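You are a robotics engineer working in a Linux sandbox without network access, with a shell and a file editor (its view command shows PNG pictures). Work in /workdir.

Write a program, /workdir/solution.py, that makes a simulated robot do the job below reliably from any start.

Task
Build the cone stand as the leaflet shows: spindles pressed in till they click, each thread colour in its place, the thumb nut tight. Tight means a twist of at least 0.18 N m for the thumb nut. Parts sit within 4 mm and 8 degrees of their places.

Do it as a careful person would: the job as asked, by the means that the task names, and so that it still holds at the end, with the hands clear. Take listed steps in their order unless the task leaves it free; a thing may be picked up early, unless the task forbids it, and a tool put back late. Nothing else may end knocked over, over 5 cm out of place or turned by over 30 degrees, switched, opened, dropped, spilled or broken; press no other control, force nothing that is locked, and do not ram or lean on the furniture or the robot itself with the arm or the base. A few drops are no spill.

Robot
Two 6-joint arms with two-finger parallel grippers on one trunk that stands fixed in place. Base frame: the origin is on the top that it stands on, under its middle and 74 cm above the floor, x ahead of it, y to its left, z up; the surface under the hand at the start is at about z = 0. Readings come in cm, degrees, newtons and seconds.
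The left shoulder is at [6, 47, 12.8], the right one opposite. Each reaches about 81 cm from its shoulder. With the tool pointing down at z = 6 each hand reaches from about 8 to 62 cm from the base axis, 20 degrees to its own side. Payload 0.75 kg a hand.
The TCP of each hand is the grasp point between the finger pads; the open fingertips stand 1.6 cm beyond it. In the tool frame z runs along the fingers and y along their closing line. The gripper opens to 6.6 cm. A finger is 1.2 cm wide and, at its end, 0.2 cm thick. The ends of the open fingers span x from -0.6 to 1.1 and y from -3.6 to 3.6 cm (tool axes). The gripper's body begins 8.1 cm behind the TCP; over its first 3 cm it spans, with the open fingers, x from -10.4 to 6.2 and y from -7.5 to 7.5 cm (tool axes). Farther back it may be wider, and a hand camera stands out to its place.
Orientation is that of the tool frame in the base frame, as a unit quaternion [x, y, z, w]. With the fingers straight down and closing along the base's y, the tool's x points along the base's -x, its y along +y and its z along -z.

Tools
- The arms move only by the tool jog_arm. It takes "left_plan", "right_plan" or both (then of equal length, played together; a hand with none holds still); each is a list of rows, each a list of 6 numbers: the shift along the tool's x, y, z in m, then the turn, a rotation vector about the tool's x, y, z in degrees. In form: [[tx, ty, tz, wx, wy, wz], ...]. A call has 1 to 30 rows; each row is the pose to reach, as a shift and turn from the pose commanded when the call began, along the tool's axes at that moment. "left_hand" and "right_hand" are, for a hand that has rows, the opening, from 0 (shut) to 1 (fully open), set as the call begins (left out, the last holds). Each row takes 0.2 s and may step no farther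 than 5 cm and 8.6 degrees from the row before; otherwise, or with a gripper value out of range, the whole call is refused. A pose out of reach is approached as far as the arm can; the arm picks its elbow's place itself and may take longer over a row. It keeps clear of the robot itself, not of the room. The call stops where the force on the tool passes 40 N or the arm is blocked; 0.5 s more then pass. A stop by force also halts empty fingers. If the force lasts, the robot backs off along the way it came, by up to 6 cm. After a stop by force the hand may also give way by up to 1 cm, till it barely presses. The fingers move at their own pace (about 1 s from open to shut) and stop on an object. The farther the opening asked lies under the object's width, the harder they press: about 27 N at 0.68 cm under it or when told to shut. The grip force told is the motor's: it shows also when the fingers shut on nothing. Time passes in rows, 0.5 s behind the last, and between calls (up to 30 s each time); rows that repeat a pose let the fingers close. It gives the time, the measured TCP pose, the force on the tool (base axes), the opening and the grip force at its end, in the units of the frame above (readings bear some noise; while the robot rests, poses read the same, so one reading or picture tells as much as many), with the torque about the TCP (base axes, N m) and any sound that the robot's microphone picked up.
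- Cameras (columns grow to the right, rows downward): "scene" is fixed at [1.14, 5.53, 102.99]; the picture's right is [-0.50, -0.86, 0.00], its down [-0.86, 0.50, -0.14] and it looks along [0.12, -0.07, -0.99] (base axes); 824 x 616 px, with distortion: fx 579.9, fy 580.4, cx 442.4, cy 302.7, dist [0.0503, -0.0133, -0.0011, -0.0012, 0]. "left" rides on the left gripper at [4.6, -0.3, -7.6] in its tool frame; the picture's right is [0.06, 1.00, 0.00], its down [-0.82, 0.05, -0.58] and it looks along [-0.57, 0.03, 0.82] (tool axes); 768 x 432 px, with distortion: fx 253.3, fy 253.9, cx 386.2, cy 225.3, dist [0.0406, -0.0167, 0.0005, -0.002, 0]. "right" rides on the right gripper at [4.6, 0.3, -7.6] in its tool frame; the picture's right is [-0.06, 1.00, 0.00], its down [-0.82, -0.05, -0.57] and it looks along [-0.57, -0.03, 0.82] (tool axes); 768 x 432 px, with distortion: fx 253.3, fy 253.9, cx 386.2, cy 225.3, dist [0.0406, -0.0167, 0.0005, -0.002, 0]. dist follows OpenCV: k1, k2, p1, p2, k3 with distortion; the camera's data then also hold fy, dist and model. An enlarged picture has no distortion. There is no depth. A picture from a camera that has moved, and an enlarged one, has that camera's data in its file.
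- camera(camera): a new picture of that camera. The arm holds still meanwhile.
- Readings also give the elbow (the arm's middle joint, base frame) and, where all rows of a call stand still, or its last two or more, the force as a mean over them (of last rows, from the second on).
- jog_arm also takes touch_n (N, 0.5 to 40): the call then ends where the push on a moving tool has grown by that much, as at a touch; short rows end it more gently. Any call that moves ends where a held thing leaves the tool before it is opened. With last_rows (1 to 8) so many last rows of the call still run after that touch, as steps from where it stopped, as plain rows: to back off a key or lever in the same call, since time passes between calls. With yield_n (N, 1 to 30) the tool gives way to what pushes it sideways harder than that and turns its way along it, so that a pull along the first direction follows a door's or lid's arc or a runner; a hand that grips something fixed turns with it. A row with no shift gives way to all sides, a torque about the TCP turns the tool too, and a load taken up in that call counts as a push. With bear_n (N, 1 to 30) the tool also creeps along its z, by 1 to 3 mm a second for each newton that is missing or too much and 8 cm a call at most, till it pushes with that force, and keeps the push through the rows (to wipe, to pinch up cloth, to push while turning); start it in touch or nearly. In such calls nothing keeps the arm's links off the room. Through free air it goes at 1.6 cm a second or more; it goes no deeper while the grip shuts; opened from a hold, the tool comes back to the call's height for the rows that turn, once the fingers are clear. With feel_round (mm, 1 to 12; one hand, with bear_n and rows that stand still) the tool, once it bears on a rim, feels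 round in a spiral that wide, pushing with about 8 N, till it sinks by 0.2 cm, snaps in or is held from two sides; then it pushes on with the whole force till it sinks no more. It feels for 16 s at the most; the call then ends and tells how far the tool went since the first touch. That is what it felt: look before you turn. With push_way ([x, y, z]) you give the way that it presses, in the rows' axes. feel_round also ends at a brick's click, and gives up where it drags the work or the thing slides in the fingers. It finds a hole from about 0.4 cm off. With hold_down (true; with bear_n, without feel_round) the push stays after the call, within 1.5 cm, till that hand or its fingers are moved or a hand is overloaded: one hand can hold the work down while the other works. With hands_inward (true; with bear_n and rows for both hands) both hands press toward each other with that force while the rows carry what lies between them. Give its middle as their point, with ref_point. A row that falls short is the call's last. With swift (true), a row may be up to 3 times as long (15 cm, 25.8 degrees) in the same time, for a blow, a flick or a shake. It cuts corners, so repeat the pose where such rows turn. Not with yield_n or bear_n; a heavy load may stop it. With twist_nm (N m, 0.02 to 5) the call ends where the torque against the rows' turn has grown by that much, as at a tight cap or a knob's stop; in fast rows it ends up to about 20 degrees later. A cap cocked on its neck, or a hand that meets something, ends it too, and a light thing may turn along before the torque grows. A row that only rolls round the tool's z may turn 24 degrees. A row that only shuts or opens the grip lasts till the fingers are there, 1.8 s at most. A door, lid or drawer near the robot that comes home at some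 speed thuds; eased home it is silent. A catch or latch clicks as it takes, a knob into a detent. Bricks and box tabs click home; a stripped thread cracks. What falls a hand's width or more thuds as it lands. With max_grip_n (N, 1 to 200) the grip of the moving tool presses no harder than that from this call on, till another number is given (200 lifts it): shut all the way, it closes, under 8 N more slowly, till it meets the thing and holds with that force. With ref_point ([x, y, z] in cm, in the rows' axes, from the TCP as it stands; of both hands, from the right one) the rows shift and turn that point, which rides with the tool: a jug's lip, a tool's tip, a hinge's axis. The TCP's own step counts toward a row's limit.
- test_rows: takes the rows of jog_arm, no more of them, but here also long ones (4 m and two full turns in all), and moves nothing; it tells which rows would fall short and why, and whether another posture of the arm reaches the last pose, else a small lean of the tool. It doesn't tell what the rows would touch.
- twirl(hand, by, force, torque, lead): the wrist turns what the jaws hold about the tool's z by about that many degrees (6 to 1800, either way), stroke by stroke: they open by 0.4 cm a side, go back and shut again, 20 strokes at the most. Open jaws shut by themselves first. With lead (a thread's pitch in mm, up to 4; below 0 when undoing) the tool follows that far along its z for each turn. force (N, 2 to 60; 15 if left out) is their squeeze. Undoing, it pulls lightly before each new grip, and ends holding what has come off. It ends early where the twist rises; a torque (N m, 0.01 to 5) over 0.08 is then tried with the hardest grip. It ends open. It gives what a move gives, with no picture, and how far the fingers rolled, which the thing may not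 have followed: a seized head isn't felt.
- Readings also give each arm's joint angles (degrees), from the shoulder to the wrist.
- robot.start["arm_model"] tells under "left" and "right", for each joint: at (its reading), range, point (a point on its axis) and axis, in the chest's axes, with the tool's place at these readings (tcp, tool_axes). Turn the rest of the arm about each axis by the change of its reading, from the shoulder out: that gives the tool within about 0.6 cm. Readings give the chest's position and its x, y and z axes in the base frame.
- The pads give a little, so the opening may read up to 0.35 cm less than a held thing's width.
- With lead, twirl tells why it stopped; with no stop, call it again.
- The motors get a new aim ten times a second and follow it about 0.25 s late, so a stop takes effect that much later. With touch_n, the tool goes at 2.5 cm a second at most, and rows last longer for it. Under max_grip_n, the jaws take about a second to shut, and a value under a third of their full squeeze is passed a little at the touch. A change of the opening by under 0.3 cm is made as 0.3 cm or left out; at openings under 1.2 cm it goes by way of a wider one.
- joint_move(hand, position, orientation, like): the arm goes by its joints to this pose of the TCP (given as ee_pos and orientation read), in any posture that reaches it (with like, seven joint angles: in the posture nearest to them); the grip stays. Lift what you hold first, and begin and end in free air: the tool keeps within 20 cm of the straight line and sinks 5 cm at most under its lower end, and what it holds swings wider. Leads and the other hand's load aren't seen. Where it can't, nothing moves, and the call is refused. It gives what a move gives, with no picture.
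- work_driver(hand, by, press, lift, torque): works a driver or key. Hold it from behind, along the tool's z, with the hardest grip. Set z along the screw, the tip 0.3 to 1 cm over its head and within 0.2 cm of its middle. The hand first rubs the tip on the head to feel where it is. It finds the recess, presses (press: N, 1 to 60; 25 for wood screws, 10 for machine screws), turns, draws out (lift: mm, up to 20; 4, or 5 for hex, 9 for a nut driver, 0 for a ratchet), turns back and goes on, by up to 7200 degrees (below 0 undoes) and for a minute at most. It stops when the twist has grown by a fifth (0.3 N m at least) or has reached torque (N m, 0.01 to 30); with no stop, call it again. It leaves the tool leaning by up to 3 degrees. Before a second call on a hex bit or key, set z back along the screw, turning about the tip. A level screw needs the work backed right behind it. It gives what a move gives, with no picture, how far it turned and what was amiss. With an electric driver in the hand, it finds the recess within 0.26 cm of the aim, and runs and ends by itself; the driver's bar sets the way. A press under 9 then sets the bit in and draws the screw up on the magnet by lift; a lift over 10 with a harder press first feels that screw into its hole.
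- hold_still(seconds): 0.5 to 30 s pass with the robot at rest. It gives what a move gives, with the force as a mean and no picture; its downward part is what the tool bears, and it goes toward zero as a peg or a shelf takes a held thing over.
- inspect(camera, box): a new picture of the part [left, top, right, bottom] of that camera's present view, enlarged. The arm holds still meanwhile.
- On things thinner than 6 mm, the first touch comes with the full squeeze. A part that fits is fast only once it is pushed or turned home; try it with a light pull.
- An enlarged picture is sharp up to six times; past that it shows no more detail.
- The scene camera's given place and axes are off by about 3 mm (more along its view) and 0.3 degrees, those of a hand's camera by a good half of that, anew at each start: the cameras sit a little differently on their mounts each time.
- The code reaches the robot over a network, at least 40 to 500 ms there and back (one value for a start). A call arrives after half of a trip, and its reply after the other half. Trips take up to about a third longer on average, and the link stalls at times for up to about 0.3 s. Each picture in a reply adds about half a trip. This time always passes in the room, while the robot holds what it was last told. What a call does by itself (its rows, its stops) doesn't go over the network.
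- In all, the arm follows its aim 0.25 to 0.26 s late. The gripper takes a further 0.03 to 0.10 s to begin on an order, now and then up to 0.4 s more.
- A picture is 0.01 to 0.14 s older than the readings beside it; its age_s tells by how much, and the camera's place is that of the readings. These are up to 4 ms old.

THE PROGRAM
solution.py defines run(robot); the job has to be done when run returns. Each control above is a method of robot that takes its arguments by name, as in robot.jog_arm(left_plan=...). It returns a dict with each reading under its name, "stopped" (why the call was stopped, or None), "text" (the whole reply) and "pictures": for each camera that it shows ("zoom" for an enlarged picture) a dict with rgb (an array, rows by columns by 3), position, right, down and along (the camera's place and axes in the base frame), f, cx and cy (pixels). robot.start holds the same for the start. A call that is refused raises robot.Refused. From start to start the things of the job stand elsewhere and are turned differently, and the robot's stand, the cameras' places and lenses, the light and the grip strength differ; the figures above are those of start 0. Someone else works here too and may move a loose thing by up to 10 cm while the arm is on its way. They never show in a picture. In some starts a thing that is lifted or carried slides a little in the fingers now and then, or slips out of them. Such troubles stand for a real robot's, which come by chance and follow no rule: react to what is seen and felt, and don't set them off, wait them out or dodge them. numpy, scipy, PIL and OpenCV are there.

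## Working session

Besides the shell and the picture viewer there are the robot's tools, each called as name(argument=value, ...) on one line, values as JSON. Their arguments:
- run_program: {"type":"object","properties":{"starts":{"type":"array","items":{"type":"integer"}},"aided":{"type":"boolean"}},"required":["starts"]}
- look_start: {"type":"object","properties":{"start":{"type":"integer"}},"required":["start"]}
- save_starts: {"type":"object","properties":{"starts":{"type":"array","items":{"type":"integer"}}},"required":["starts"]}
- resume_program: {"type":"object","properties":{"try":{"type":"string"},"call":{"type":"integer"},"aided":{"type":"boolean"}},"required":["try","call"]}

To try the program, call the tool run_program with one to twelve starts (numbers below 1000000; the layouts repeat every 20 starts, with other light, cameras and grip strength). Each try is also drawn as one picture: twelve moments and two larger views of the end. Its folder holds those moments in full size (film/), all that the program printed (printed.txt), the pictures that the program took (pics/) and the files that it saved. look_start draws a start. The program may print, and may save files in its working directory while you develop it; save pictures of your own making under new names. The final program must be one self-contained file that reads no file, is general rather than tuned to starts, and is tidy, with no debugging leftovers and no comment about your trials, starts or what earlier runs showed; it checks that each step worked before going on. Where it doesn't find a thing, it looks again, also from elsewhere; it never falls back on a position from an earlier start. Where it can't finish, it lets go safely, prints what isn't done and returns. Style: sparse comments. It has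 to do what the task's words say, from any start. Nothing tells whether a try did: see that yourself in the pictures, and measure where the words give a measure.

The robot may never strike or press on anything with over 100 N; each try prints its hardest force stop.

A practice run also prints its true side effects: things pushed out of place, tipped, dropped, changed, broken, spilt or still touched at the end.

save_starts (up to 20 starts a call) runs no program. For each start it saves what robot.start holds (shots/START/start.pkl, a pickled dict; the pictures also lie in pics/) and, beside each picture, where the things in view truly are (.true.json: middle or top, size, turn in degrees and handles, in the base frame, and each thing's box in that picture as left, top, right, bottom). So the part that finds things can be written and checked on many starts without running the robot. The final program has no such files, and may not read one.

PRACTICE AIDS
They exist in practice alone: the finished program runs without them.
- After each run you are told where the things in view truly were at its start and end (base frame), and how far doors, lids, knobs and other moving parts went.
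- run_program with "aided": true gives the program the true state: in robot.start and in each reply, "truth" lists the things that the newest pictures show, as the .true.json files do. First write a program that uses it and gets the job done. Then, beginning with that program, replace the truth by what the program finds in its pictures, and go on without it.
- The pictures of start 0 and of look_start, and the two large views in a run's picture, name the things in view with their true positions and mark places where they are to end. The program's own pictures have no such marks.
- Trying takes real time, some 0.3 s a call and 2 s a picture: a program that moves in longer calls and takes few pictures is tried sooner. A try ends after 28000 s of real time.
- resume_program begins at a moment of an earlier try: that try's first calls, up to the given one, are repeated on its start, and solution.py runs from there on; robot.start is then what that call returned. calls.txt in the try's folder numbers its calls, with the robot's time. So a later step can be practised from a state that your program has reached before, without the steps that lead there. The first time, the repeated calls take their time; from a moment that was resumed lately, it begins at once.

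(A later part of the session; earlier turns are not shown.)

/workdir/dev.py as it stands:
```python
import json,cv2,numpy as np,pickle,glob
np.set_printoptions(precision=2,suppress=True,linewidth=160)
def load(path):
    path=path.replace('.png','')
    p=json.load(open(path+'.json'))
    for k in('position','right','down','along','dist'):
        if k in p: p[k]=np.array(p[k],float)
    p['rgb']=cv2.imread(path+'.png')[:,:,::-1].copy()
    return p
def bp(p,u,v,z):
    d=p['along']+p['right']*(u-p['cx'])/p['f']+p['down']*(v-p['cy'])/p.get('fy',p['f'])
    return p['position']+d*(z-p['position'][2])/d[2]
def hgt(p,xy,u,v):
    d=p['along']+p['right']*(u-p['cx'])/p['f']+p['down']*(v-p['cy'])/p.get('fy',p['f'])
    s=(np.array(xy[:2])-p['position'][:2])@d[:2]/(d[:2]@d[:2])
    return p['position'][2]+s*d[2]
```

```bash
cd /workdir; cat src/e_room.py src/f_cal.py src/g_find.py
```

```text
# ---------------------------------------------------------------- the room and ways through it

class Room:
    """The arms and everything they must keep clear of."""

    def __init__(self, robot):
        self.robot = robot
        self.arms = [Arm(robot, 'left'), Arm(robot, 'right')]
        self.things = []
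        self.scene_shift = np.zeros(3)
        self.furniture = [(TRUNK, np.eye(4))] + [(ARM_FOOT, pose(arm.shoulder * (1, 1, 0))) for arm in self.arms]

    def other(self, arm):
        return self.arms[arm is self.arms[0]]

    def all(self, kind):
        return [thing for thing in self.things if thing.kind is kind]

    @property
    def base(self):
        return self.all(BASE)[0]

    def scene(self):
        reply = self.robot.camera(camera='scene')
        DEV.truth = reply.get('truth', [])  #dev
        view = View(reply['pictures']['scene'])
        view.T = pose(self.scene_shift) @ view.T
        return view

    def screens(self, but=()):
        return ([(thing.kind.solid, thing.T, 0.1) for thing in self.things if thing not in but]
                + [arm.screen() for arm in self.arms] + [(TRUNK, np.eye(4), 0.3)])

    def solids(self, but=()):
        return self.furniture + [(thing.kind.solid, thing.T) for thing in self.things if thing not in but]

    def taken(self, point, but=()):
        return any(solid.distance(T, point[None]) < 0.3 for solid, T in self.solids(but))

    def cloud(self, arm=None, but=()):
        """Surface points of all things, and of the arm that is not this one."""
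        points = [put(T, solid.cloud) for solid, T in self.solids(but)]
        if arm:
            other = self.other(arm)
            sleeve = lathe((-3, 3), (0, 4.5), (3, 3), sides=6)
            points += [put(other.tool, hand_solid(round(other.gap)).cloud),
                       (other.bones(other.u)[:, None] + sleeve).reshape(-1, 3)]
        return np.vstack(points)

    def clearance(self, arm, u, gap, cloud, load=None, floor=MAT):
        """The room left round the arm at u, and round its load: a solid with the tool's pose in its frame."""
        T, hand = arm.tool_at(u), hand_solid(round(gap, 1))
        heights = put(T, hand.corners)[:, 2] - floor
        high = cloud[cloud[:, 2] > 9]
        room = [hand.distance(T, cloud, HAND_MARGINS), heights[2 * len(FINGER):].min() - 1,
                heights.min() + 0.6, norm(high[:, None] - arm.bones(u)[-6:], axis=2).min() - 4.5]
        if load:
            solid, at = load[0], T @ inv(load[1])
            room += [solid.distance(at, cloud), put(at, solid.corners)[:, 2].min() - floor]
        return min(room)

    def route(self, arm, goal):
        """Joint waypoints to the goal: up, over and down, as low as leaves room."""
        cloud = self.cloud(arm, [arm.held])
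        load = arm.held and (arm.held.kind.solid, arm.grasp)
        ends = [self.clearance(arm, u, arm.gap, cloud, load) for u in (arm.u, goal)]
        top = max(wrist_point(u)[1] for u in (arm.u, goal))

        def lifted(u, height, farthest):
            out = min(wrist_point(u)[0], farthest, np.sqrt(max(59.5 ** 2 - height ** 2, 0)))
            v = np.r_[u[0], fold(out, height), u[3:]]
            v = arm.inverse(pose(arm.forward(v)[:3, 3] + WRIST * (arm.forward(u) - arm.forward(v))[:3, 2], arm.forward(u)))
            return np.clip(v, LOWEST, HIGHEST)

        def spare(way):
            least, last = 9, len(way) - 2
            for k, (a, b) in enumerate(zip(way, way[1:])):
                count = int(abs((b - a) * (1, 1, 1, 0.5, 0.5, 0.4)).max() / 1.6) + 2
                for u in np.linspace(a, b, count):
                    gone = [norm(arm.forward(u)[:3, 3] - arm.forward(end)[:3, 3]) for end in (way[0], way[-1])]
                    wanted = min(2.2, *(room - 0.3 + 0.15 * d for room, d in zip(ends, gone)))
                    least = min(least, self.clearance(arm, u, arm.gap, cloud, load) - wanted)
                    if least < -1:
                        return least
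            return least

        ways = [[arm.u, goal]]
        for farthest, rise in [(60, r) for r in (0, 3, 7, 12, 18)] + [(f, r) for f in (42, 32) for r in (3, 9, 16, 24)]:
            height = min(top + rise, 48)
            up, down = (lifted(u, height, 60) for u in (arm.u, goal))
            ways.append([arm.u, up, lifted(arm.u, height, farthest), lifted(goal, height, farthest), down, goal])
        spares = []
        for way in ways:
            spares.append(spare(way))
            if spares[-1] >= 0:
                return way
        DEV.note('tight way', np.array(spares), np.array(ends))  #dev
        return ways[np.argmax(spares)] if max(spares) > -0.8 else None

    def travel(self, arm, goal, gap=None):
        """Moves through free air to a tool pose or to joint readings."""
        if np.shape(goal) == (4, 4):
            if norm(goal[:3, 3] - arm.tool[:3, 3]) > 8:
                arm.fix = np.eye(4)
            goal = arm.joints_for(goal)
        way = self.route(arm, goal)
        if way is None and self.park(self.other(arm)):
            way = self.route(arm, goal)
        if way is None:
            raise Trouble('no free way for the %s arm' % arm.name)
        way = np.array(way)
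        along = np.r_[0, np.cumsum(norm(np.diff(way, axis=0), axis=1) + 1e-6)]
        path = arm.paced(lambda s: np.array([np.interp(s * along[-1], along, joint) for joint in way.T]), 3.0)
        stopped = arm.play(path, gap)
        if stopped or norm(arm.forward(arm.u)[:3, 3] - arm.forward(goal)[:3, 3]) > 2:
            DEV.note('travel', arm.reply['text'])  #dev
            raise Trouble('the %s arm did not get there: %s' % (arm.name, stopped))

    def park(self, arm):
        if abs(arm.u - arm.home).max() > 5:
            self.travel(arm, arm.home)
            return True


# ---------------------------------------------------------------- calibration

def fit_fingers(arm, view):
    """Places the camera on the hand by where the fingers show."""
    changes, (matched,) = align([(view, finger_edges(arm.gap), lambda D: inv(arm.told_mount) @ D[0])],
                                [(0.2, 0.2, 0.25, 0.1, 0.1, 0.1)], (0.5, 0.35, 0.2, 0.1, 0.08))
    if matched.mean() > 0.6:
        arm.mount = pose(-changes[0][:3, 3]) @ arm.told_mount
    DEV.note('fingers', arm.name, changes[0][:3, 3], matched.mean())  #dev


def sighting(arm, target, heading, tilt, distance, off_axis=16):
    """The tool pose from which the camera sees the target just over the fingertips."""
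    R = lean(heading, tilt)
    return pose(target - put(R, arm.mount[:3, 3] + distance * spin(-off_axis, 1)[:3, 2]), R)


def find_camera(room, arm, view, base, slack):
    """The camera's true pose from a picture of the base, when it may be turned by up to slack degrees."""
    tone = cv2.GaussianBlur(view.tone('white'), (0, 0), 1.5)
    rim = BASE.fixed[(BASE.fixed[:, 9] == 1)]
    inner, outer = (put(inv(view.T) @ base.T, rim[:, :3] + side * 0.4 * rim[:, 6:9]) for side in (-1, 1))
    sweep = np.arange(-slack, slack + 0.1, 0.7)
    turns = turn(box(sweep, sweep, np.linspace(-slack, slack, 7) * 0.7))
    fingers = np.zeros(tone.shape, np.float32)
    for finger in np.split(hand_solid(round(arm.gap, 1)).corners[:2 * len(FINGER)], 2):
        corners = put(inv(arm.mount), finger[finger[:, 2] > -6])
        cv2.fillConvexPoly(fingers, cv2.convexHull(view.pixels(corners).astype(np.int32)), 1)
    inner, outer = (view.pixels(np.einsum('kij,nj->kni', turns, points)) for points in (inner, outer))
    clear = view.shows(outer) & (view.sample(inner, fingers) + view.sample(outer, fingers) == 0)
    scores = np.where(clear, np.tanh(view.sample(inner, tone) - view.sample(outer, tone)), 0.4).mean(1)
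    view.T = view.T @ pose(R=turns[scores.argmax()].T)
    for spread, reaches in ((1.5, (1.0, 0.7, 0.5, 0.3)), (0.7, (0.3, 0.2, 0.15))):
        M = inv(view.T) @ base.T
        edges = edges_in(view, BASE, base.T, room.screens([base])[:len(room.things) - 1])
        edges = edges[~hand_solid(round(arm.gap, 1)).hides(put(arm.mount @ M, edges[:, :3]), arm.mount[:3, 3], 0.25)]
        changes, (matched,) = align([(view, edges, lambda D: inv(D[0]) @ M)], [spread * np.array([1, 1, 1, 3, 3, 3])], reaches)
        view.T = view.T @ changes[0]
    return view.T, matched


def calibrate(room, arm):
    """Learns the joints' offsets from pictures of the base."""
    base = room.base
    target = put(base.T, (0, 0, PLATE))
    outward = heading_of(target - arm.shoulder)
    seen = []

    def misfit(x):
        errors = [x[:6] / 2.5, x[6:] / (0.9, 0.9, 0.3)]
        for u, T, distance in seen:
            error = inv(T) @ pose(x[6:]) @ arm.forward(u + x[:6]) @ arm.mount
            errors += [error[:3, 3] / 0.3, angles(error) / 0.5, (put(error, (0, 0, distance)) - (0, 0, distance)) / 0.15]
        return np.concatenate(errors)

    for swing, tilt, distance, off_axis in ((0, 15, 30, 22), (55, 10, 25, 18), (0, 42, 27, 16), (-50, 25, 27, 18),
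                                            (15, 8, 38, 40), (25, 25, 30, 18), (-25, 15, 32, 25)):
        T = sighting(arm, target, outward + swing * arm.side, tilt, distance, off_axis)
        u = arm.joints_for(T)
        if len(seen) == 5 or not arm.reaches(u) or room.clearance(arm, u, WIDEST, room.cloud(arm)) < 2.5:
            continue
        room.travel(arm, T, WIDEST)
        view = arm.look()
        if not seen:
            fit_fingers(arm, view)
            view.T = arm.tool @ arm.mount
        T, matched = find_camera(room, arm, view, base, 8 if len(seen) < 1 else 4)
        DEV.note('cal', arm.name, swing, tilt, matched.mean(), matched.sum(), (T - arm.tool @ arm.mount)[:3, 3], angles(T @ inv(arm.tool @ arm.mount)))  #dev
        if matched.sum() > 45 and matched.mean() > 0.5:
            seen.append((arm.u, T, distance))
            x = least_squares(misfit, np.zeros(9), loss='soft_l1').x
            arm.offsets, arm.shift = x[:6], x[6:]
    DEV.note('offsets', arm.name, arm.offsets, arm.shift)  #dev
    DEV.keep('cal', (arm.name, seen, arm.mount))  #dev
    if len(seen) < 3:
        raise Trouble('the %s camera does not find the base' % arm.name)


# ---------------------------------------------------------------- finding things

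def resting(kind, place, yaw, fallen=False, floor=MAT):
    """The pose of a part with its middle over the place, standing or on its side."""
    R = spin(yaw)
    if fallen:
        z0, r0, z1, r1, _ = kind.flanks[0]
        R = R @ spin(90 + np.degrees(np.arctan2(r0 - r1, z1 - z0)), 0)
    T = R @ pose(-kind.solid.middle)
    return pose((*place[:2], floor - put(T, kind.solid.corners)[:, 2].min())) @ T


def refine(view, kind, T, screens, rise=0.3, tilt=0.5, reaches=(0.6, 0.4, 0.25, 0.15)):
    """Fits a part's edges, starting from T. Gives its pose, the share of edges that match and their number."""
    for stage in (reaches[:2], reaches[2:]):
        middle = put(T, kind.solid.middle)
        upright = kind.round and T[2, 2] > 0.9
        changes, (matched,) = align([(view, edges_in(view, kind, T, screens),
                                      lambda D: inv(view.T) @ about(middle, D[0]) @ T)],
                                    [(0.6, 0.6, rise, tilt, tilt, 0.01 if upright else 5)], stage)
        T = about(middle, changes[0]) @ T
        rise, tilt = rise / 2, tilt / 2
    return T, matched.sum() / max(len(matched), 12), matched.sum()


def spot(room, view, kind, poses, radius, but=(), least=0.55):
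    """The likeliest part of that kind round the poses that is not known yet: (merit, pose), or None."""
    screens, found = room.screens(but), []
    step = 0.6 if norm(kind.solid.high - kind.solid.low) > 16 and kind is not MAST else 0.35
    for score, T in scan(view, kind, poses, radius, step):
        middle = put(T, kind.solid.middle)
        if len(found) == 5:
            break
        if not in_sight(view, middle[None], [(solid, at, 0.5) for solid, at, _ in screens])[0] or room.taken(middle, but):
            continue
        T, share, _ = refine(view, kind, T, screens, tilt=3 if kind.round else 0.1)
        found.append(((score + share) / 2, T))
    DEV.cands = [round(f[0], 2) for f in sorted(found, key=lambda pair: -pair[0])]  #dev
    found = max(found, key=lambda pair: pair[0], default=None)
    return found if found and found[0] > least else None


PARTS = [('base', BASE, 1), ('leaflet', LEAFLET, 1), ('spindle block', BLOCK, 1), ('red cone', CONES[0], 1),
         ('yellow cone', CONES[1], 1), ('blue cone', CONES[2], 1), ('guide bar', BAR, 1), ('foam pad', PAD, 3),
         ('cone holder', HOLDER, 3), ('mast', MAST, 1), ('thumb nut', NUT, 1)]


def stances(kind, place, any_way=False):
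    """The ways in which a part may rest at the place: as laid out, or in any way."""
    if kind is LEAFLET:
        return [resting(kind, place, 0, floor=0)]
    if kind.round:
        fallen = range(0, 180 if kind is SPINDLE else 360, 12) if any_way and kind.flanks else ()
        return [resting(kind, place, 0)] + [resting(kind, place, yaw, True) for yaw in fallen]
    yaws = range(0, 360, 5) if any_way else (0,) if kind is BLOCK else (0, 180)
    return [resting(kind, place, yaw, kind is MAST, MAT + 0.7 * (kind is MAST)) for yaw in yaws]


def survey(room, views, least, any_way=False):
    """Adds the parts that are still unknown and show in the views. Gives the names of those that stay unknown."""
    missing = []
    for name, kind, count in PARTS:
        for _ in range(count - len(room.all(kind))):
            place, radius = ((50, 0), 18) if kind is LEAFLET else ((24, 0), 40)
            found = [spot(room, view, kind, stances(kind, place, any_way and not kind.round), radius, least=least)
                     for view in views]
            found = max(filter(None, found), key=lambda pair: pair[0], default=None)
            if not found:
                missing.append(name)
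                break
            DEV.note('found', name, found[0], put(found[1], kind.solid.middle), heading_of(found[1][:3, 0]))  #dev
            room.things.append(Thing(name, kind, found[1]))
            if kind is BLOCK:
                room.things += [Thing('spindle', SPINDLE, found[1] @ pose((0, y, 0.5))) for y in (-4.8, 0, 4.8)]
    return missing


def overview(room, arm):
    """Pictures of the arm's side of the table by its own camera."""
    for x, y, distance in ((32, 24, 32), (12, 22, 32), (38, 5, 34)):
        target = np.array([x, y * arm.side, 0])
        poses = [sighting(arm, target, heading, tilt, distance) for heading in range(0, 360, 20) for tilt in (0, 15, 30)]
        cloud = room.cloud(arm)
        for T in sorted(poses, key=lambda T: arm.strain(T) + T[2, 2] * 4)[:12]:
            if arm.strain(T) < 9 and room.clearance(arm, arm.joints_for(T), WIDEST, cloud) > 2:
                room.travel(arm, T, WIDEST)
                yield arm.look()
                break
```

```bash
cd /workdir; cat src/h_pick.py src/i_fit.py src/j_job.py src/dev.py m_exp.py
```

```text
# ---------------------------------------------------------------- grasping

PINCH = np.array([0.45, 0, 0.9])
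HOVER = 5.5


class Grip:
    """A way to hold a part: the tool's pose in the part's frame."""

    def __init__(self, kind, point, width, heading, tilt, cost):
        self.T = pose(point) @ lean(heading, tilt) @ pose(-PINCH)
        self.T = raised(self.T, max(0, 0.25 - put(self.T, FINGER)[:, 2].min()))
        self.width, self.opening = width, min(width + 2.2, WIDEST)
        self.cost = cost + (abs(tilt) / 30) ** 1.5 + (tilt < 0)
        self.fits = hand_solid(round(self.opening, 1)).distance(self.T, kind.solid.cloud, HAND_MARGINS) > 0.15


@lru_cache(None)
def grips(kind):
    tilts = (0, 10, 20, 28, 35, 42, 50, 57, 64, 70, -10, -20, -30, -40, -50, -60)
    if kind is BAR:
        spots = [((0, 0, 0.6), 2.6, 0, 0.5), ((-3.5, 0, 0.6), 1.3, 0, 0)]
        spots += [((-6.4, y, 0.6), 1.8, 90, 0.5) for y in (-2.8, 2.8)]
        found = [Grip(kind, point, width, heading + back, tilt, cost)
                 for point, width, heading, cost in spots for back in (0, 180) for tilt in tilts]
    else:
        height, width = {SPINDLE: (7.3, 1.0), PAD: (0.5, 5.6), HOLDER: (3.2, 2.9), MAST: (13.5, 1.4),
                         NUT: (0.75, 2.6)}.get(kind, (6.6, 4.4))
        found = [Grip(kind, (0, 0, height), width, 0, tilt, 0) for tilt in tilts]
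    return [grip for grip in found if grip.fits]


def floor_under(thing):
    return min(thing.corners[:, 2].min(), MAT)


def pick_poses(thing, grip):
    """The poses of the tool for a grip, each with the pose from which it comes."""
    floor = floor_under(thing)
    for S in thing.kind.spins:
        T = thing.T @ S @ grip.T
        if T[2, 2] < -0.3 and abs(T[2, 1]) < 0.3:
            T = raised(T, np.clip(floor + 0.2 - put(T, FINGER)[:, 2].min(), 0, 0.6))
            yield T, T @ pose((0, 0, -HOVER)), raised(T, 3.5)


def place_poses(kind, seat, grasp, entry):
    for S in kind.spins:
        T = seat @ S @ grasp
        yield T, raised(T, entry + 2), T @ pose((0, 0, -4))


def easiest(room, arm, options, opening, cloud, floor, limit=np.inf):
    """The option, a list of poses, with least strain and most room: (cost, its first pose)."""
    best = limit, None
    for strain, poses in options:
        if strain >= best[0]:
            break
        clear = 9
        for T in poses:
            clear = min(clear, room.clearance(arm, arm.joints_for(T), opening, cloud, floor=floor))
            if clear < 0.3:
                break
        if clear >= 0.3 and strain + 3 * max(0, 0.8 - clear) < best[0]:
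            best = strain + 3 * max(0, 0.8 - clear), poses[0]
    return best


def by_strain(arm, options):
    options = [(max(arm.strain(T) for T in poses), poses) for poses in options]
    return sorted((option for option in options if option[0] < np.inf), key=lambda option: option[0])


def placing(room, arm, kind, seat, grasp, opening, entry, cloud, limit=np.inf):
    """The best pose at which to let go, at the seat or else a little above it: (cost, pose at the seat, height)."""
    best = limit, None, 0
    for height in (0.3, 1.2, 2.2) if entry > 4 and kind.round else (0.3,):
        options = by_strain(arm, place_poses(kind, raised(seat, height), grasp, entry - height))
        cost, T = easiest(room, arm, options, opening, cloud, MAT - 0.2, best[0] - height)
        if T is not None:
            best = cost + height, raised(T, -height), height
    return best


def plan(room, thing, seat, entry, arms=None):
    """The best arm, grip and tool pose with which to take a thing to its seat: (cost, arm, grip, pose), or None."""
    cloud, floor = room.cloud(but=[thing]), floor_under(thing)
    choices = []
    for arm, grip in product(arms or room.arms, grips(thing.kind)):
        picks = by_strain(arm, pick_poses(thing, grip))
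        places = picks and by_strain(arm, place_poses(thing.kind, seat, grip.T, entry))
        if places:
            choices.append((grip.cost + picks[0][0] + places[0][0], arm, grip, picks))
    best = np.inf, None
    for bound, arm, grip, picks in sorted(choices, key=lambda choice: choice[0]):
        if bound >= best[0]:
            break
        cost, T = easiest(room, arm, picks, grip.opening, cloud, floor, best[0] - grip.cost)
        if T is not None:
            cost += grip.cost
            more, at, _ = placing(room, arm, thing.kind, seat, grip.T, min(grip.width + 1, WIDEST), entry, cloud,
                                  best[0] - cost)
            if at is not None:
                best = cost + more, arm, grip, T
    return best if best[1] else None


def locate(room, arm, thing):
    """Finds the thing again with the hand's camera; whether it did."""
    kind, screens = thing.kind, room.screens([thing])
    for radius in (2.5, 13):
        near = (thing.corners[:, None] + box((-2.5, 2.5), (-2.5, 2.5), (0,))).reshape(-1, 3)
        view = arm.look(near if radius < 5 else None)
        poses = [thing.T] + [thing.T @ about(kind.solid.middle, spin(180, 0))] * (kind is MAST)
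        found = spot(room, view, kind, poses, radius, [thing], 0.5)
        if found:
            fits = [refine(view, kind, found[1], screens, 0.4, tilt, (0.3, 0.2, 0.12, 0.08)) for tilt in (0.3, 8)]
            level = refine(view, kind, levelled(kind, found[1]), screens, 0.4, 0.3, (0.4, 0.2, 0.12, 0.08))
            T, share, count = max(fits + [(level[0], level[1] + 0.07, level[2])], key=lambda fit: fit[1])
            DEV.note('locate', thing.name, found[0], np.array([f[1] for f in fits + [level]]), count, 'moved', (T - thing.T)[:3, 3], 'tilt', angle_of(T[:3, 2], UP), 'z', T[2, 3])  #dev
            refine(view, kind, T, screens, 0.01, 0.01, (0.08,) * 4); DEV.shot(thing.name)  #dev
            if share > 0.5:
                thing.T = T
                return True
    return False


def levelled(kind, T):
    """T with the axis that is nearest to upright set upright."""
    axis = T[:3, abs(T[2, :3]).argmax()]
    axis = axis * np.sign(axis[2])
    if kind.round and T[2, 2] < 0.8:
        return T
    return about(put(T, kind.solid.middle), pose(R=turn(unit(np.cross(axis, UP)) * angle_of(axis, UP)))) @ T


def pick(room, thing, seat, entry, arms=None):
    """Takes the thing with a grip that suits the seat. Gives the arm, or None if there is no such grip."""
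    for _ in range(4):
        choice = plan(room, thing, seat, entry, arms)
        if not choice:
            return None
        _, arm, grip, T = choice
        DEV.note('plan', thing.name, arm.name, choice[0], 'tilt', angle_of(grip.T[:3, 2], -UP), arm.joints_for(T))  #dev
        room.travel(arm, T @ pose((0, 0, -HOVER)), grip.opening)
        before, middle = thing.T, thing.middle
        if not locate(room, arm, thing):
            raise Lost(thing)
        T = thing.T @ inv(before) @ T
        if norm(thing.middle - middle) < 1.3 and norm(angles(thing.T @ inv(before))) < 5 and arm.strain(T) < np.inf:
            break
    else:
        raise Trouble('the %s does not keep still' % thing.name)
    arm.slide(T @ pose((0, 0, -2.2)))
    arm.trim(T @ pose((0, 0, -2.2)), PINCH, 0.14, 2)
    arm.slide(T, 0.7)
    arm.trim(T, PINCH, 0.12, 3)
    arm.jaws(0, max_grip_n=6 if thing.kind is PAD else 200)
    DEV.note('grip', thing.name, arm.gap, grip.width, put(inv(T), put(arm.tool, PINCH)) - PINCH, arm.reply[arm.name + '_grasp_force'])  #dev
    if not grip.width - 0.7 < arm.gap < grip.width + 0.5:
        arm.jaws(grip.opening)
        arm.slide(T @ pose((0, 0, -HOVER)))
        raise Trouble('the fingers missed the %s' % thing.name)
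    miss = put(inv(T), put(arm.tool, PINCH)) - PINCH
    arm.held, arm.grasp, arm.width = thing, inv(thing.T) @ T @ pose(miss * (1, 0, 1)), arm.gap
    arm.slide(raised(arm.tool, 3.5), 1.0)
    return arm


# ---------------------------------------------------------------- fitting parts

def watch(room, watcher, point, others=()):
    """Brings a free hand's camera to where it sees the point, from another side than the other cameras."""
    cloud, screens = room.cloud(watcher), room.screens([room.other(watcher).held])
    screens = [screen for screen in screens if not np.allclose(screen[1], watcher.tool)]
    targets = point + box((-0.8, 0.8), (-0.8, 0.8), (0.3, 1.6))
    poses = [sighting(watcher, point, heading, tilt, distance, off_axis) for heading in range(0, 360, 15)
             for tilt, off_axis in ((10, 32), (25, 28), (40, 22), (55, 16)) for distance in (21, 27, 34)]
    options = []
    for T in poses + [watcher.tool]:
        ray = put(T, watcher.mount[:3, 3]) - point
        if angle_of(-ray, put(pose(R=T), spin(-24, 1)[:3, 2])) < 17:
            alike = sum(max(0, 60 - min(angle_of(ray, other), angle_of(ray, -other))) / 12 for other in others)
            stays = np.allclose(T, watcher.tool)
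            options.append((watcher.strain(T) + norm(ray) / 12 + abs(angle_of(ray, UP) - 56) / 20 + alike - 1.5 * stays, T))
    best = 12, None
    for cost, T in sorted(options, key=lambda option: option[0]):
        if cost >= best[0]:
            break
        eye = put(T, watcher.mount[:3, 3])
        hidden = np.any([solid.hides(put(inv(at), targets), put(inv(at), eye), grown) for solid, at, grown in screens], 0)
        cost += 5 * hidden.mean()
        if cost < best[0] and room.clearance(watcher, watcher.joints_for(T), WIDEST, cloud) > 2.2:
            best = cost, T
    DEV.note('watch', best[0])  #dev
    if best[1] is not None and not np.allclose(best[1], watcher.tool):
        room.travel(watcher, best[1], WIDEST)
    return best[1] is not None


def gauge(room, arm, views):
    """Measures the held part and the stand in the views, of which the first is by the holding hand.

    Gives the share of the part's edges that matched, and that of the stand's.
    """
    part, base = arm.held, room.base
    mast = next((thing for thing in room.all(MAST) if thing.built), None)
    marks = [thing for thing in room.things if thing is base or thing.built and thing.kind in (SPINDLE, MAST)]
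    for scale, reaches in ((1, (0.6, 0.45, 0.3)), (0.5, (0.2, 0.12, 0.09))):
        tool, in_hand = arm.tool, inv(arm.grasp)

        def stand(D, thing):
            T = thing.T if thing is not mast else about(thing.T[:3, 3], D[2]) @ thing.T
            return about(base.T[:3, 3], D[1]) @ T

        def camera(D, k):
            return views[k].T @ D[3 + k] if k else tool @ D[3] @ arm.mount

        def link(k, thing):
            edges = edges_in(views[k], thing.kind, thing.T, room.screens([thing]))
            if thing is part:
                return views[k], edges, lambda D: inv(camera(D, k)) @ tool @ D[3] @ about(PINCH, D[0]) @ in_hand
            return views[k], edges, lambda D: inv(camera(D, k)) @ stand(D, thing)

        spreads = [(0.25, 0.06, 0.25, 0.7, 3, 0.7), (0.25, 0.25, 0.005, 0.01, 0.01, 0.7), (0.03, 0.03, 0.1, 0.8, 0.8, 2)]
        spreads += [(0.25, 0.25, 0.2, 0.5, 0.5, 0.5)] * len(views)
        links = [link(k, thing) for thing in [part] + marks for k in range(len(views))]
        D, matched = align(links, scale * np.array(spreads), reaches)
        if scale < 1: DEV.shot('gauge ' + part.name)  #dev
        DEV.note('  gauge slip', D[0][:3, 3], angles(D[0]), 'base', D[1][:2, 3], angles(D[1])[2], 'tool', D[3][:3, 3], angles(D[3]), ' '.join('%d/%d' % (m.sum(), len(m)) for m in matched[:2 * len(views)]))  #dev
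        for k, view in enumerate(views):
            view.T = camera(D, k)
        for thing, T in [(thing, stand(D, thing)) for thing in room.things if thing.built]:
            thing.T = T
        arm.fix, arm.grasp = arm.fix @ D[3], inv(about(PINCH, D[0]) @ in_hand)
        arm.follow()
    return [np.concatenate(found).sum() / max(sum(map(len, found)), 15)
            for found in (matched[:len(views)], matched[len(views):])]


def check_hold(arm):
    if arm.held and arm.gap < arm.width - 0.45:
        thing, arm.held = arm.held, None
        raise Lost(thing)


def line_up(room, arm, seat, entry, sides=1):
    """Brings the held part over its seat, a function of the stand's pose. Gives the tool's seated pose and the
    height above it at which to let go."""
    part, watcher = arm.held, room.other(arm)
    for attempt in range(4):
        _, T, height = placing(room, arm, part.kind, seat(), arm.grasp, min(arm.width + 1, WIDEST), entry,
                               room.cloud(but=[part]))
        if T is None:
            raise Trouble('the %s cannot be fitted as it is held' % part.name)
        turned = inv(seat()) @ T @ inv(arm.grasp)
        room.travel(arm, raised(T, entry + 1.6))
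        check_hold(arm)
        mouth = put(seat(), entry * UP)
        views = [arm.look()]
        rays = [views[0].T[:3, 3] - mouth] if sides == 1 else []
        for _ in range(sides):
            if watch(room, watcher, mouth, rays):
                near = mouth + box((-6, 6), (-6, 6), (-2, 6))
                views.append(watcher.look(np.vstack([near, room.base.corners]) if mouth[2] < 15 else near))
                rays.append(views[-1].T[:3, 3] - mouth)
        shares = gauge(room, arm, views)
        T = seat() @ turned @ arm.grasp
        off = inv(raised(T, entry + 1.6)) @ arm.tool
        DEV.note('lined', part.name, np.array(shares), off[:3, 3], angles(off), 'release', height)  #dev
        if min(shares) > 0.4 and norm(off[:3, 3]) < 1.2 and norm(angles(off)) < 5:
            return T, height
    raise Trouble('the %s does not show over its place' % part.name)


def approach(arm, T, entry):
    """Lowers the part until its foot is just over the mouth."""
    foot = inv(arm.grasp)[:3, 3]
    arm.slide(raised(T, entry + 0.8), 0.6)
    arm.trim(raised(T, entry + 0.35), foot)


def let_go(arm, back=4):
    thing, arm.held = arm.held, None
    arm.jaws(min(arm.width + 1.1, WIDEST))
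    arm.slide(arm.tool @ pose((0, 0, -back)), 1.0)
    return thing


# ---------------------------------------------------------------- the job

def get_ready(room):
    """Finds all parts and calibrates both arms."""
    for arm in room.arms:
        room.park(arm)
    views = [room.scene()]
    if 'base' in survey(room, views, 0.7):
        survey(room, views, 0.65, True)
    if not room.all(BASE):
        raise Trouble('the base is not to be seen')
    room.base.built = True
    for arm in room.arms:
        calibrate(room, arm)
        room.park(arm)
    shift = np.mean([arm.shift for arm in room.arms], 0) * (1, 1, 0)
    room.scene_shift = -shift
    for arm in room.arms:
        arm.shift = arm.shift - shift
    for item in room.things + views:
        item.T = pose(-shift) @ item.T
    for arm in room.arms:
        if survey(room, views, 0.7):
            for view in overview(room, arm):
                views.append(view)
                if not survey(room, [view], 0.7):
                    break
            room.park(arm)
    return survey(room, views, 0.6, True)


class Dev:
    on = False; n = 0; log = []; tag = ''
    def overlay(self, links, D, matched, owner):
        self.last = (links, D, matched, owner)
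    def draw(self, name):
        links, D, matched, owner = self.last; ims = {}
        for k, (view, edges, place) in enumerate(links):
            im = ims.setdefault(id(view), view.rgb[:, :, ::-1].copy())
            if len(edges):
                for p, ok in zip(view.trace(place(D), edges)[0], matched[owner == k]):
                    cv2.circle(im, (int(p[0] * 16), int(p[1] * 16)), 20, (0, 200, 0) if ok else (0, 0, 255), -1, cv2.LINE_AA, 4)
        for j, im in enumerate(ims.values()):
            cv2.imwrite('%s_%d.jpg' % (name, j), im)
    def shot(self, tag):
        self.n += 1; self.draw('f%03d_%s' % (self.n, tag.replace(' ', '')))
    def note(self, *a):
        with open('notes.txt', 'a') as f:
            f.write(' '.join(np.array2string(np.asarray(x), precision=2, suppress_small=True, max_line_width=300) if isinstance(x, (np.ndarray, float, np.floating)) else str(x) for x in a) + '\n')
    def keep(self, name, x):
        import pickle
        with open(name + '.pkl', 'ab') as f: pickle.dump(x, f)
DEV = Dev()
def dev_truth(tag, names=None):
    for t in DEV.truth:
        if 'foot_top_z' in t and (names is None or t['name'] in names): DEV.note('   TRUE', tag, t['name'], t['centre'], t['yaw'], t['tilt'], t['foot_top_z'])
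def dev_say(arm, tag):
    r = arm.reply; extra = [l for l in r['text'].split('\n') if not l.startswith(('left_', 'right_', 'time', 'chest'))]
    DEV.note(' >', tag, 't', r['time'], 'tcp', arm.tool[:3, 3], 'F', arm.force, 'Q', np.array(r[arm.name + '_ft_torque']), 'gap', arm.gap, r['stopped'], ' / '.join(extra)[:400])
KINDS = [BASE, SPINDLE, PAD, HOLDER, *CONES, MAST, BAR, NUT, BLOCK, LEAFLET]
def dev_save(room, tag):
    import pickle
    st = dict(things=[(t.name, KINDS.index(t.kind), t.T, t.built) for t in room.things], scene=room.scene_shift,
              arms=[{**{k: getattr(a, k) for k in ('offsets', 'shift', 'fix', 'slack', 'grasp', 'width', 'mount', 'told_mount', 'u', 'gap')}, 'held': room.things.index(a.held) if a.held else None,
                     'lens': (a.lens.f, a.lens.centre, a.lens.distortion)} for a in room.arms], calls=DEV.calls)
    pickle.dump(st, open('state_%s.pkl' % tag, 'wb')); DEV.note('STATE', tag, 'call', DEV.calls)
def dev_load(robot, st):
    start = dict(robot.start)
    if 'chest position' not in start: start['chest position'] = (0, 0, 12.8)
    pic = dict(rgb=np.zeros((432, 768, 3), np.uint8), right=(1, 0, 0), down=(0, 1, 0), along=(0, 0, 1), position=(0, 0, 0), f=1, cx=1, cy=1)
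    start['pictures'] = dict(left=pic, right=pic)
    for h in ('left', 'right'):
        for k, v in (('_ee_pos', (30, 0, 20)), ('_orientation', (0, 1, 0, 0)), ('_finger_gap', 6.6), ('_contact_force', (0, 0, 0))): start.setdefault(h + k, v)
    robot.start = start
    room = Room(robot); room.scene_shift = st['scene']
    for n, k, T, b in st['things']:
        room.things.append(Thing(n, KINDS[k], T)); room.things[-1].built = b
    for a, d in zip(room.arms, st['arms']):
        d = dict(d); h = d.pop('held'); a.lens.f, a.lens.centre, a.lens.distortion = d.pop('lens')
        for k, v in d.items(): setattr(a, k, v)
        a.held = None if h is None else room.things[h]
    DEV.calls = st['calls']
    return room
class Counted:
    def __init__(s, robot): s.r = robot; s.start = robot.start; s.Refused = robot.Refused; DEV.calls = 0
    def __getattr__(s, n):
        def call(**k):
            DEV.calls += 1; return getattr(s.r, n)(**k)
        return call
def dev_guard(f):
    def run(robot):
        try: f(Counted(robot))
        except Exception as e:
            import traceback; DEV.note('CRASH', traceback.format_exc()); print('CRASH', repr(e)[:150])
    return run
@dev_guard
def run(robot):
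    room = Room(robot)
    DEV.note('missing', get_ready(room)); dev_save(room, 'ready')
    base = room.base; L, R = room.arms
    for n, hole in enumerate(sorted(HOLES, key=lambda h: put(base.T, (*h, 0))[1])):
        seat = lambda: base.T @ pose((*hole, 0.4))
        thing = min((t for t in room.all(SPINDLE) if not t.built), key=lambda t: t.T[1, 3])
        arm = pick(room, thing, seat(), 1.6)
        T, h = line_up(room, arm, seat, 1.6); dev_truth('over', ['steel spindle', 'cone stand base'])
        approach(arm, T, 1.6); dev_say(arm, 'approach')
        dev_save(room, 'sp%d' % n)
        down = (-arm.tool[2, :3]).tolist()
        if n == 0:
            arm.play([arm.u] * 3, bear_n=28, feel_round=3, push_way=down); dev_say(arm, 'feel')
        elif n == 1:
            for k in range(9):
                arm.slide(raised(arm.tool, -0.5), 0.3); dev_say(arm, 'step')
                if 'click' in arm.reply['text'] or arm.force[2] > 30: break
        else:
            arm.slide(raised(arm.tool, -5.5), 0.3, touch_n=28); dev_say(arm, 'touch')
        DEV.note('foot', put(inv(base.T), thing.T[:3, 3]))
        arm.play([arm.u] * 2); dev_say(arm, 'rest')
        let_go(arm); dev_say(arm, 'gone'); thing.built = True; thing.T = seat()
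        arm.look(); dev_truth('done', ['steel spindle', 'cone stand base'])
    dev_save(room, 'spindles')
```

run_program(starts=[19,3], aided=true)

```text
start 19: the program ran to its end; ended at 172 s after 100 calls; force stops 0; side effects: none; picture: runs/009_start19/film.png
truly, at the start (base frame, cm): cone stand base middle [33.2, -2.7, 3.3], turned -91.0 degrees; foam pad middle [46.4, 24.3, 1.0], turned -27.0 degrees; cone holder middle [16.0, -22.2, 2.9], turned 57.0 degrees; thread cone middle [32.1, -19.7, 5.4], turned -161.0 degrees; foam pad middle [29.2, 16.3, 1.1], turned -90.0 degrees; cone holder middle [23.5, -26.6, 2.9], turned -74.0 degrees; thread cone middle [43.1, -21.1, 5.4], turned -80.0 degrees; foam pad middle [35.5, 29.9, 1.1], turned -144.0 degrees; cone holder middle [16.7, -32.9, 2.9], turned 153.0 degrees; thread cone middle [30.5, -32.6, 5.4], turned 174.0 degrees; square mast middle [42.7, -1.8, 2.0], turned 14.0 degrees; thread guide bar middle [17.2, -2.2, 1.2], turned 90.0 degrees; steel spindle middle [19.7, 25.3, 5.4], turned 90.0 degrees; steel spindle middle [19.7, 20.5, 5.4], turned 90.0 degrees; steel spindle middle [19.7, 15.7, 5.4], turned 90.0 degrees; thumb nut middle [35.8, 13.5, 1.4], turned -105.0 degrees
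truly, at the end (base frame, cm): cone stand base middle [33.2, -2.7, 3.3], turned -91.0 degrees; foam pad middle [46.4, 24.3, 1.0], turned -27.0 degrees; cone holder middle [16.0, -22.2, 2.9], turned 57.0 degrees; foam pad middle [29.2, 16.3, 1.1], turned -90.0 degrees; cone holder middle [23.5, -26.6, 2.9], turned -74.0 degrees; thread cone middle [43.1, -21.1, 5.4], turned -80.0 degrees; foam pad middle [35.5, 29.9, 1.1], turned -144.0 degrees; cone holder middle [16.7, -32.9, 2.9], turned 153.0 degrees; thread cone middle [30.5, -32.6, 5.4], turned 174.0 degrees; square mast middle [42.7, -1.8, 2.0], turned 2.0 degrees; thread guide bar middle [17.2, -2.2, 1.2], turned 90.0 degrees; steel spindle middle [31.7, 5.0, 5.9], turned 87.0 degrees; steel spindle middle [31.5, -2.9, 6.1], turned 103.0 degrees; steel spindle middle [29.9, -6.7, 3.1], turned -164.0 degrees; thumb nut middle [35.8, 13.5, 1.4], turned -105.0 degrees; cone stand board middle [29.2, -2.2, 0.7], turned -90.0 degrees

start 3: the program ran to its end; ended at 198 s after 91 calls; force stops 0; side effects: none; picture: runs/009_start3/film.png
truly, at the start (base frame, cm): cone stand base middle [36.2, -2.2, 3.3], turned -90.0 degrees; foam pad middle [35.9, 26.8, 1.1], turned 155.0 degrees; cone holder middle [28.5, -27.3, 2.9], turned 114.0 degrees; thread cone middle [32.0, -19.3, 5.4], turned -90.0 degrees; foam pad middle [34.9, 17.4, 1.1], turned -77.0 degrees; cone holder middle [11.8, -33.6, 2.3], turned 32.0 degrees; thread cone middle [38.9, -20.8, 5.4], turned 179.0 degrees; foam pad middle [44.5, 31.8, 0.8], turned 93.0 degrees; cone holder middle [31.7, -33.8, 2.9], turned -136.0 degrees; thread cone middle [41.2, -31.6, 5.4], turned 17.0 degrees; square mast middle [47.7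, -1.8, 2.0], turned 39.0 degrees; thread guide bar middle [22.2, -2.2, 1.2], turned 90.0 degrees; steel spindle middle [24.7, 25.3, 5.4], turned 90.0 degrees; steel spindle middle [24.7, 20.5, 5.4], turned 90.0 degrees; steel spindle middle [24.7, 15.7, 5.4], turned 90.0 degrees; thumb nut middle [43.2, 16.3, 1.4], turned 90.0 degrees
truly, at the end (base frame, cm): cone stand base middle [36.2, -2.2, 3.3], turned -90.0 degrees; foam pad middle [35.9, 26.8, 1.1], turned 155.0 degrees; cone holder middle [28.5, -27.3, 2.9], turned 114.0 degrees; thread cone middle [32.0, -19.3, 5.4], turned -90.0 degrees; foam pad middle [34.9, 17.4, 1.1], turned -77.0 degrees; cone holder middle [11.8, -33.6, 2.3], turned 32.0 degrees; thread cone middle [38.9, -20.8, 5.4], turned 179.0 degrees; foam pad middle [44.5, 31.8, 0.8], turned 93.0 degrees; cone holder middle [31.7, -33.8, 2.9], turned -136.0 degrees; thread cone middle [41.2, -31.6, 5.4], turned 17.0 degrees; square mast middle [47.7, -1.8, 2.0], turned 11.0 degrees; thread guide bar middle [22.2, -2.2, 1.2], turned 90.0 degrees; steel spindle middle [34.6, 5.4, 5.7], turned 75.0 degrees; steel spindle middle [35.4, -6.1, 3.1], turned 14.0 degrees; steel spindle middle [34.7, -10.1, 6.2], turned 87.0 degrees; thumb nut middle [43.2, 16.3, 1.4], turned 90.0 degrees
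```

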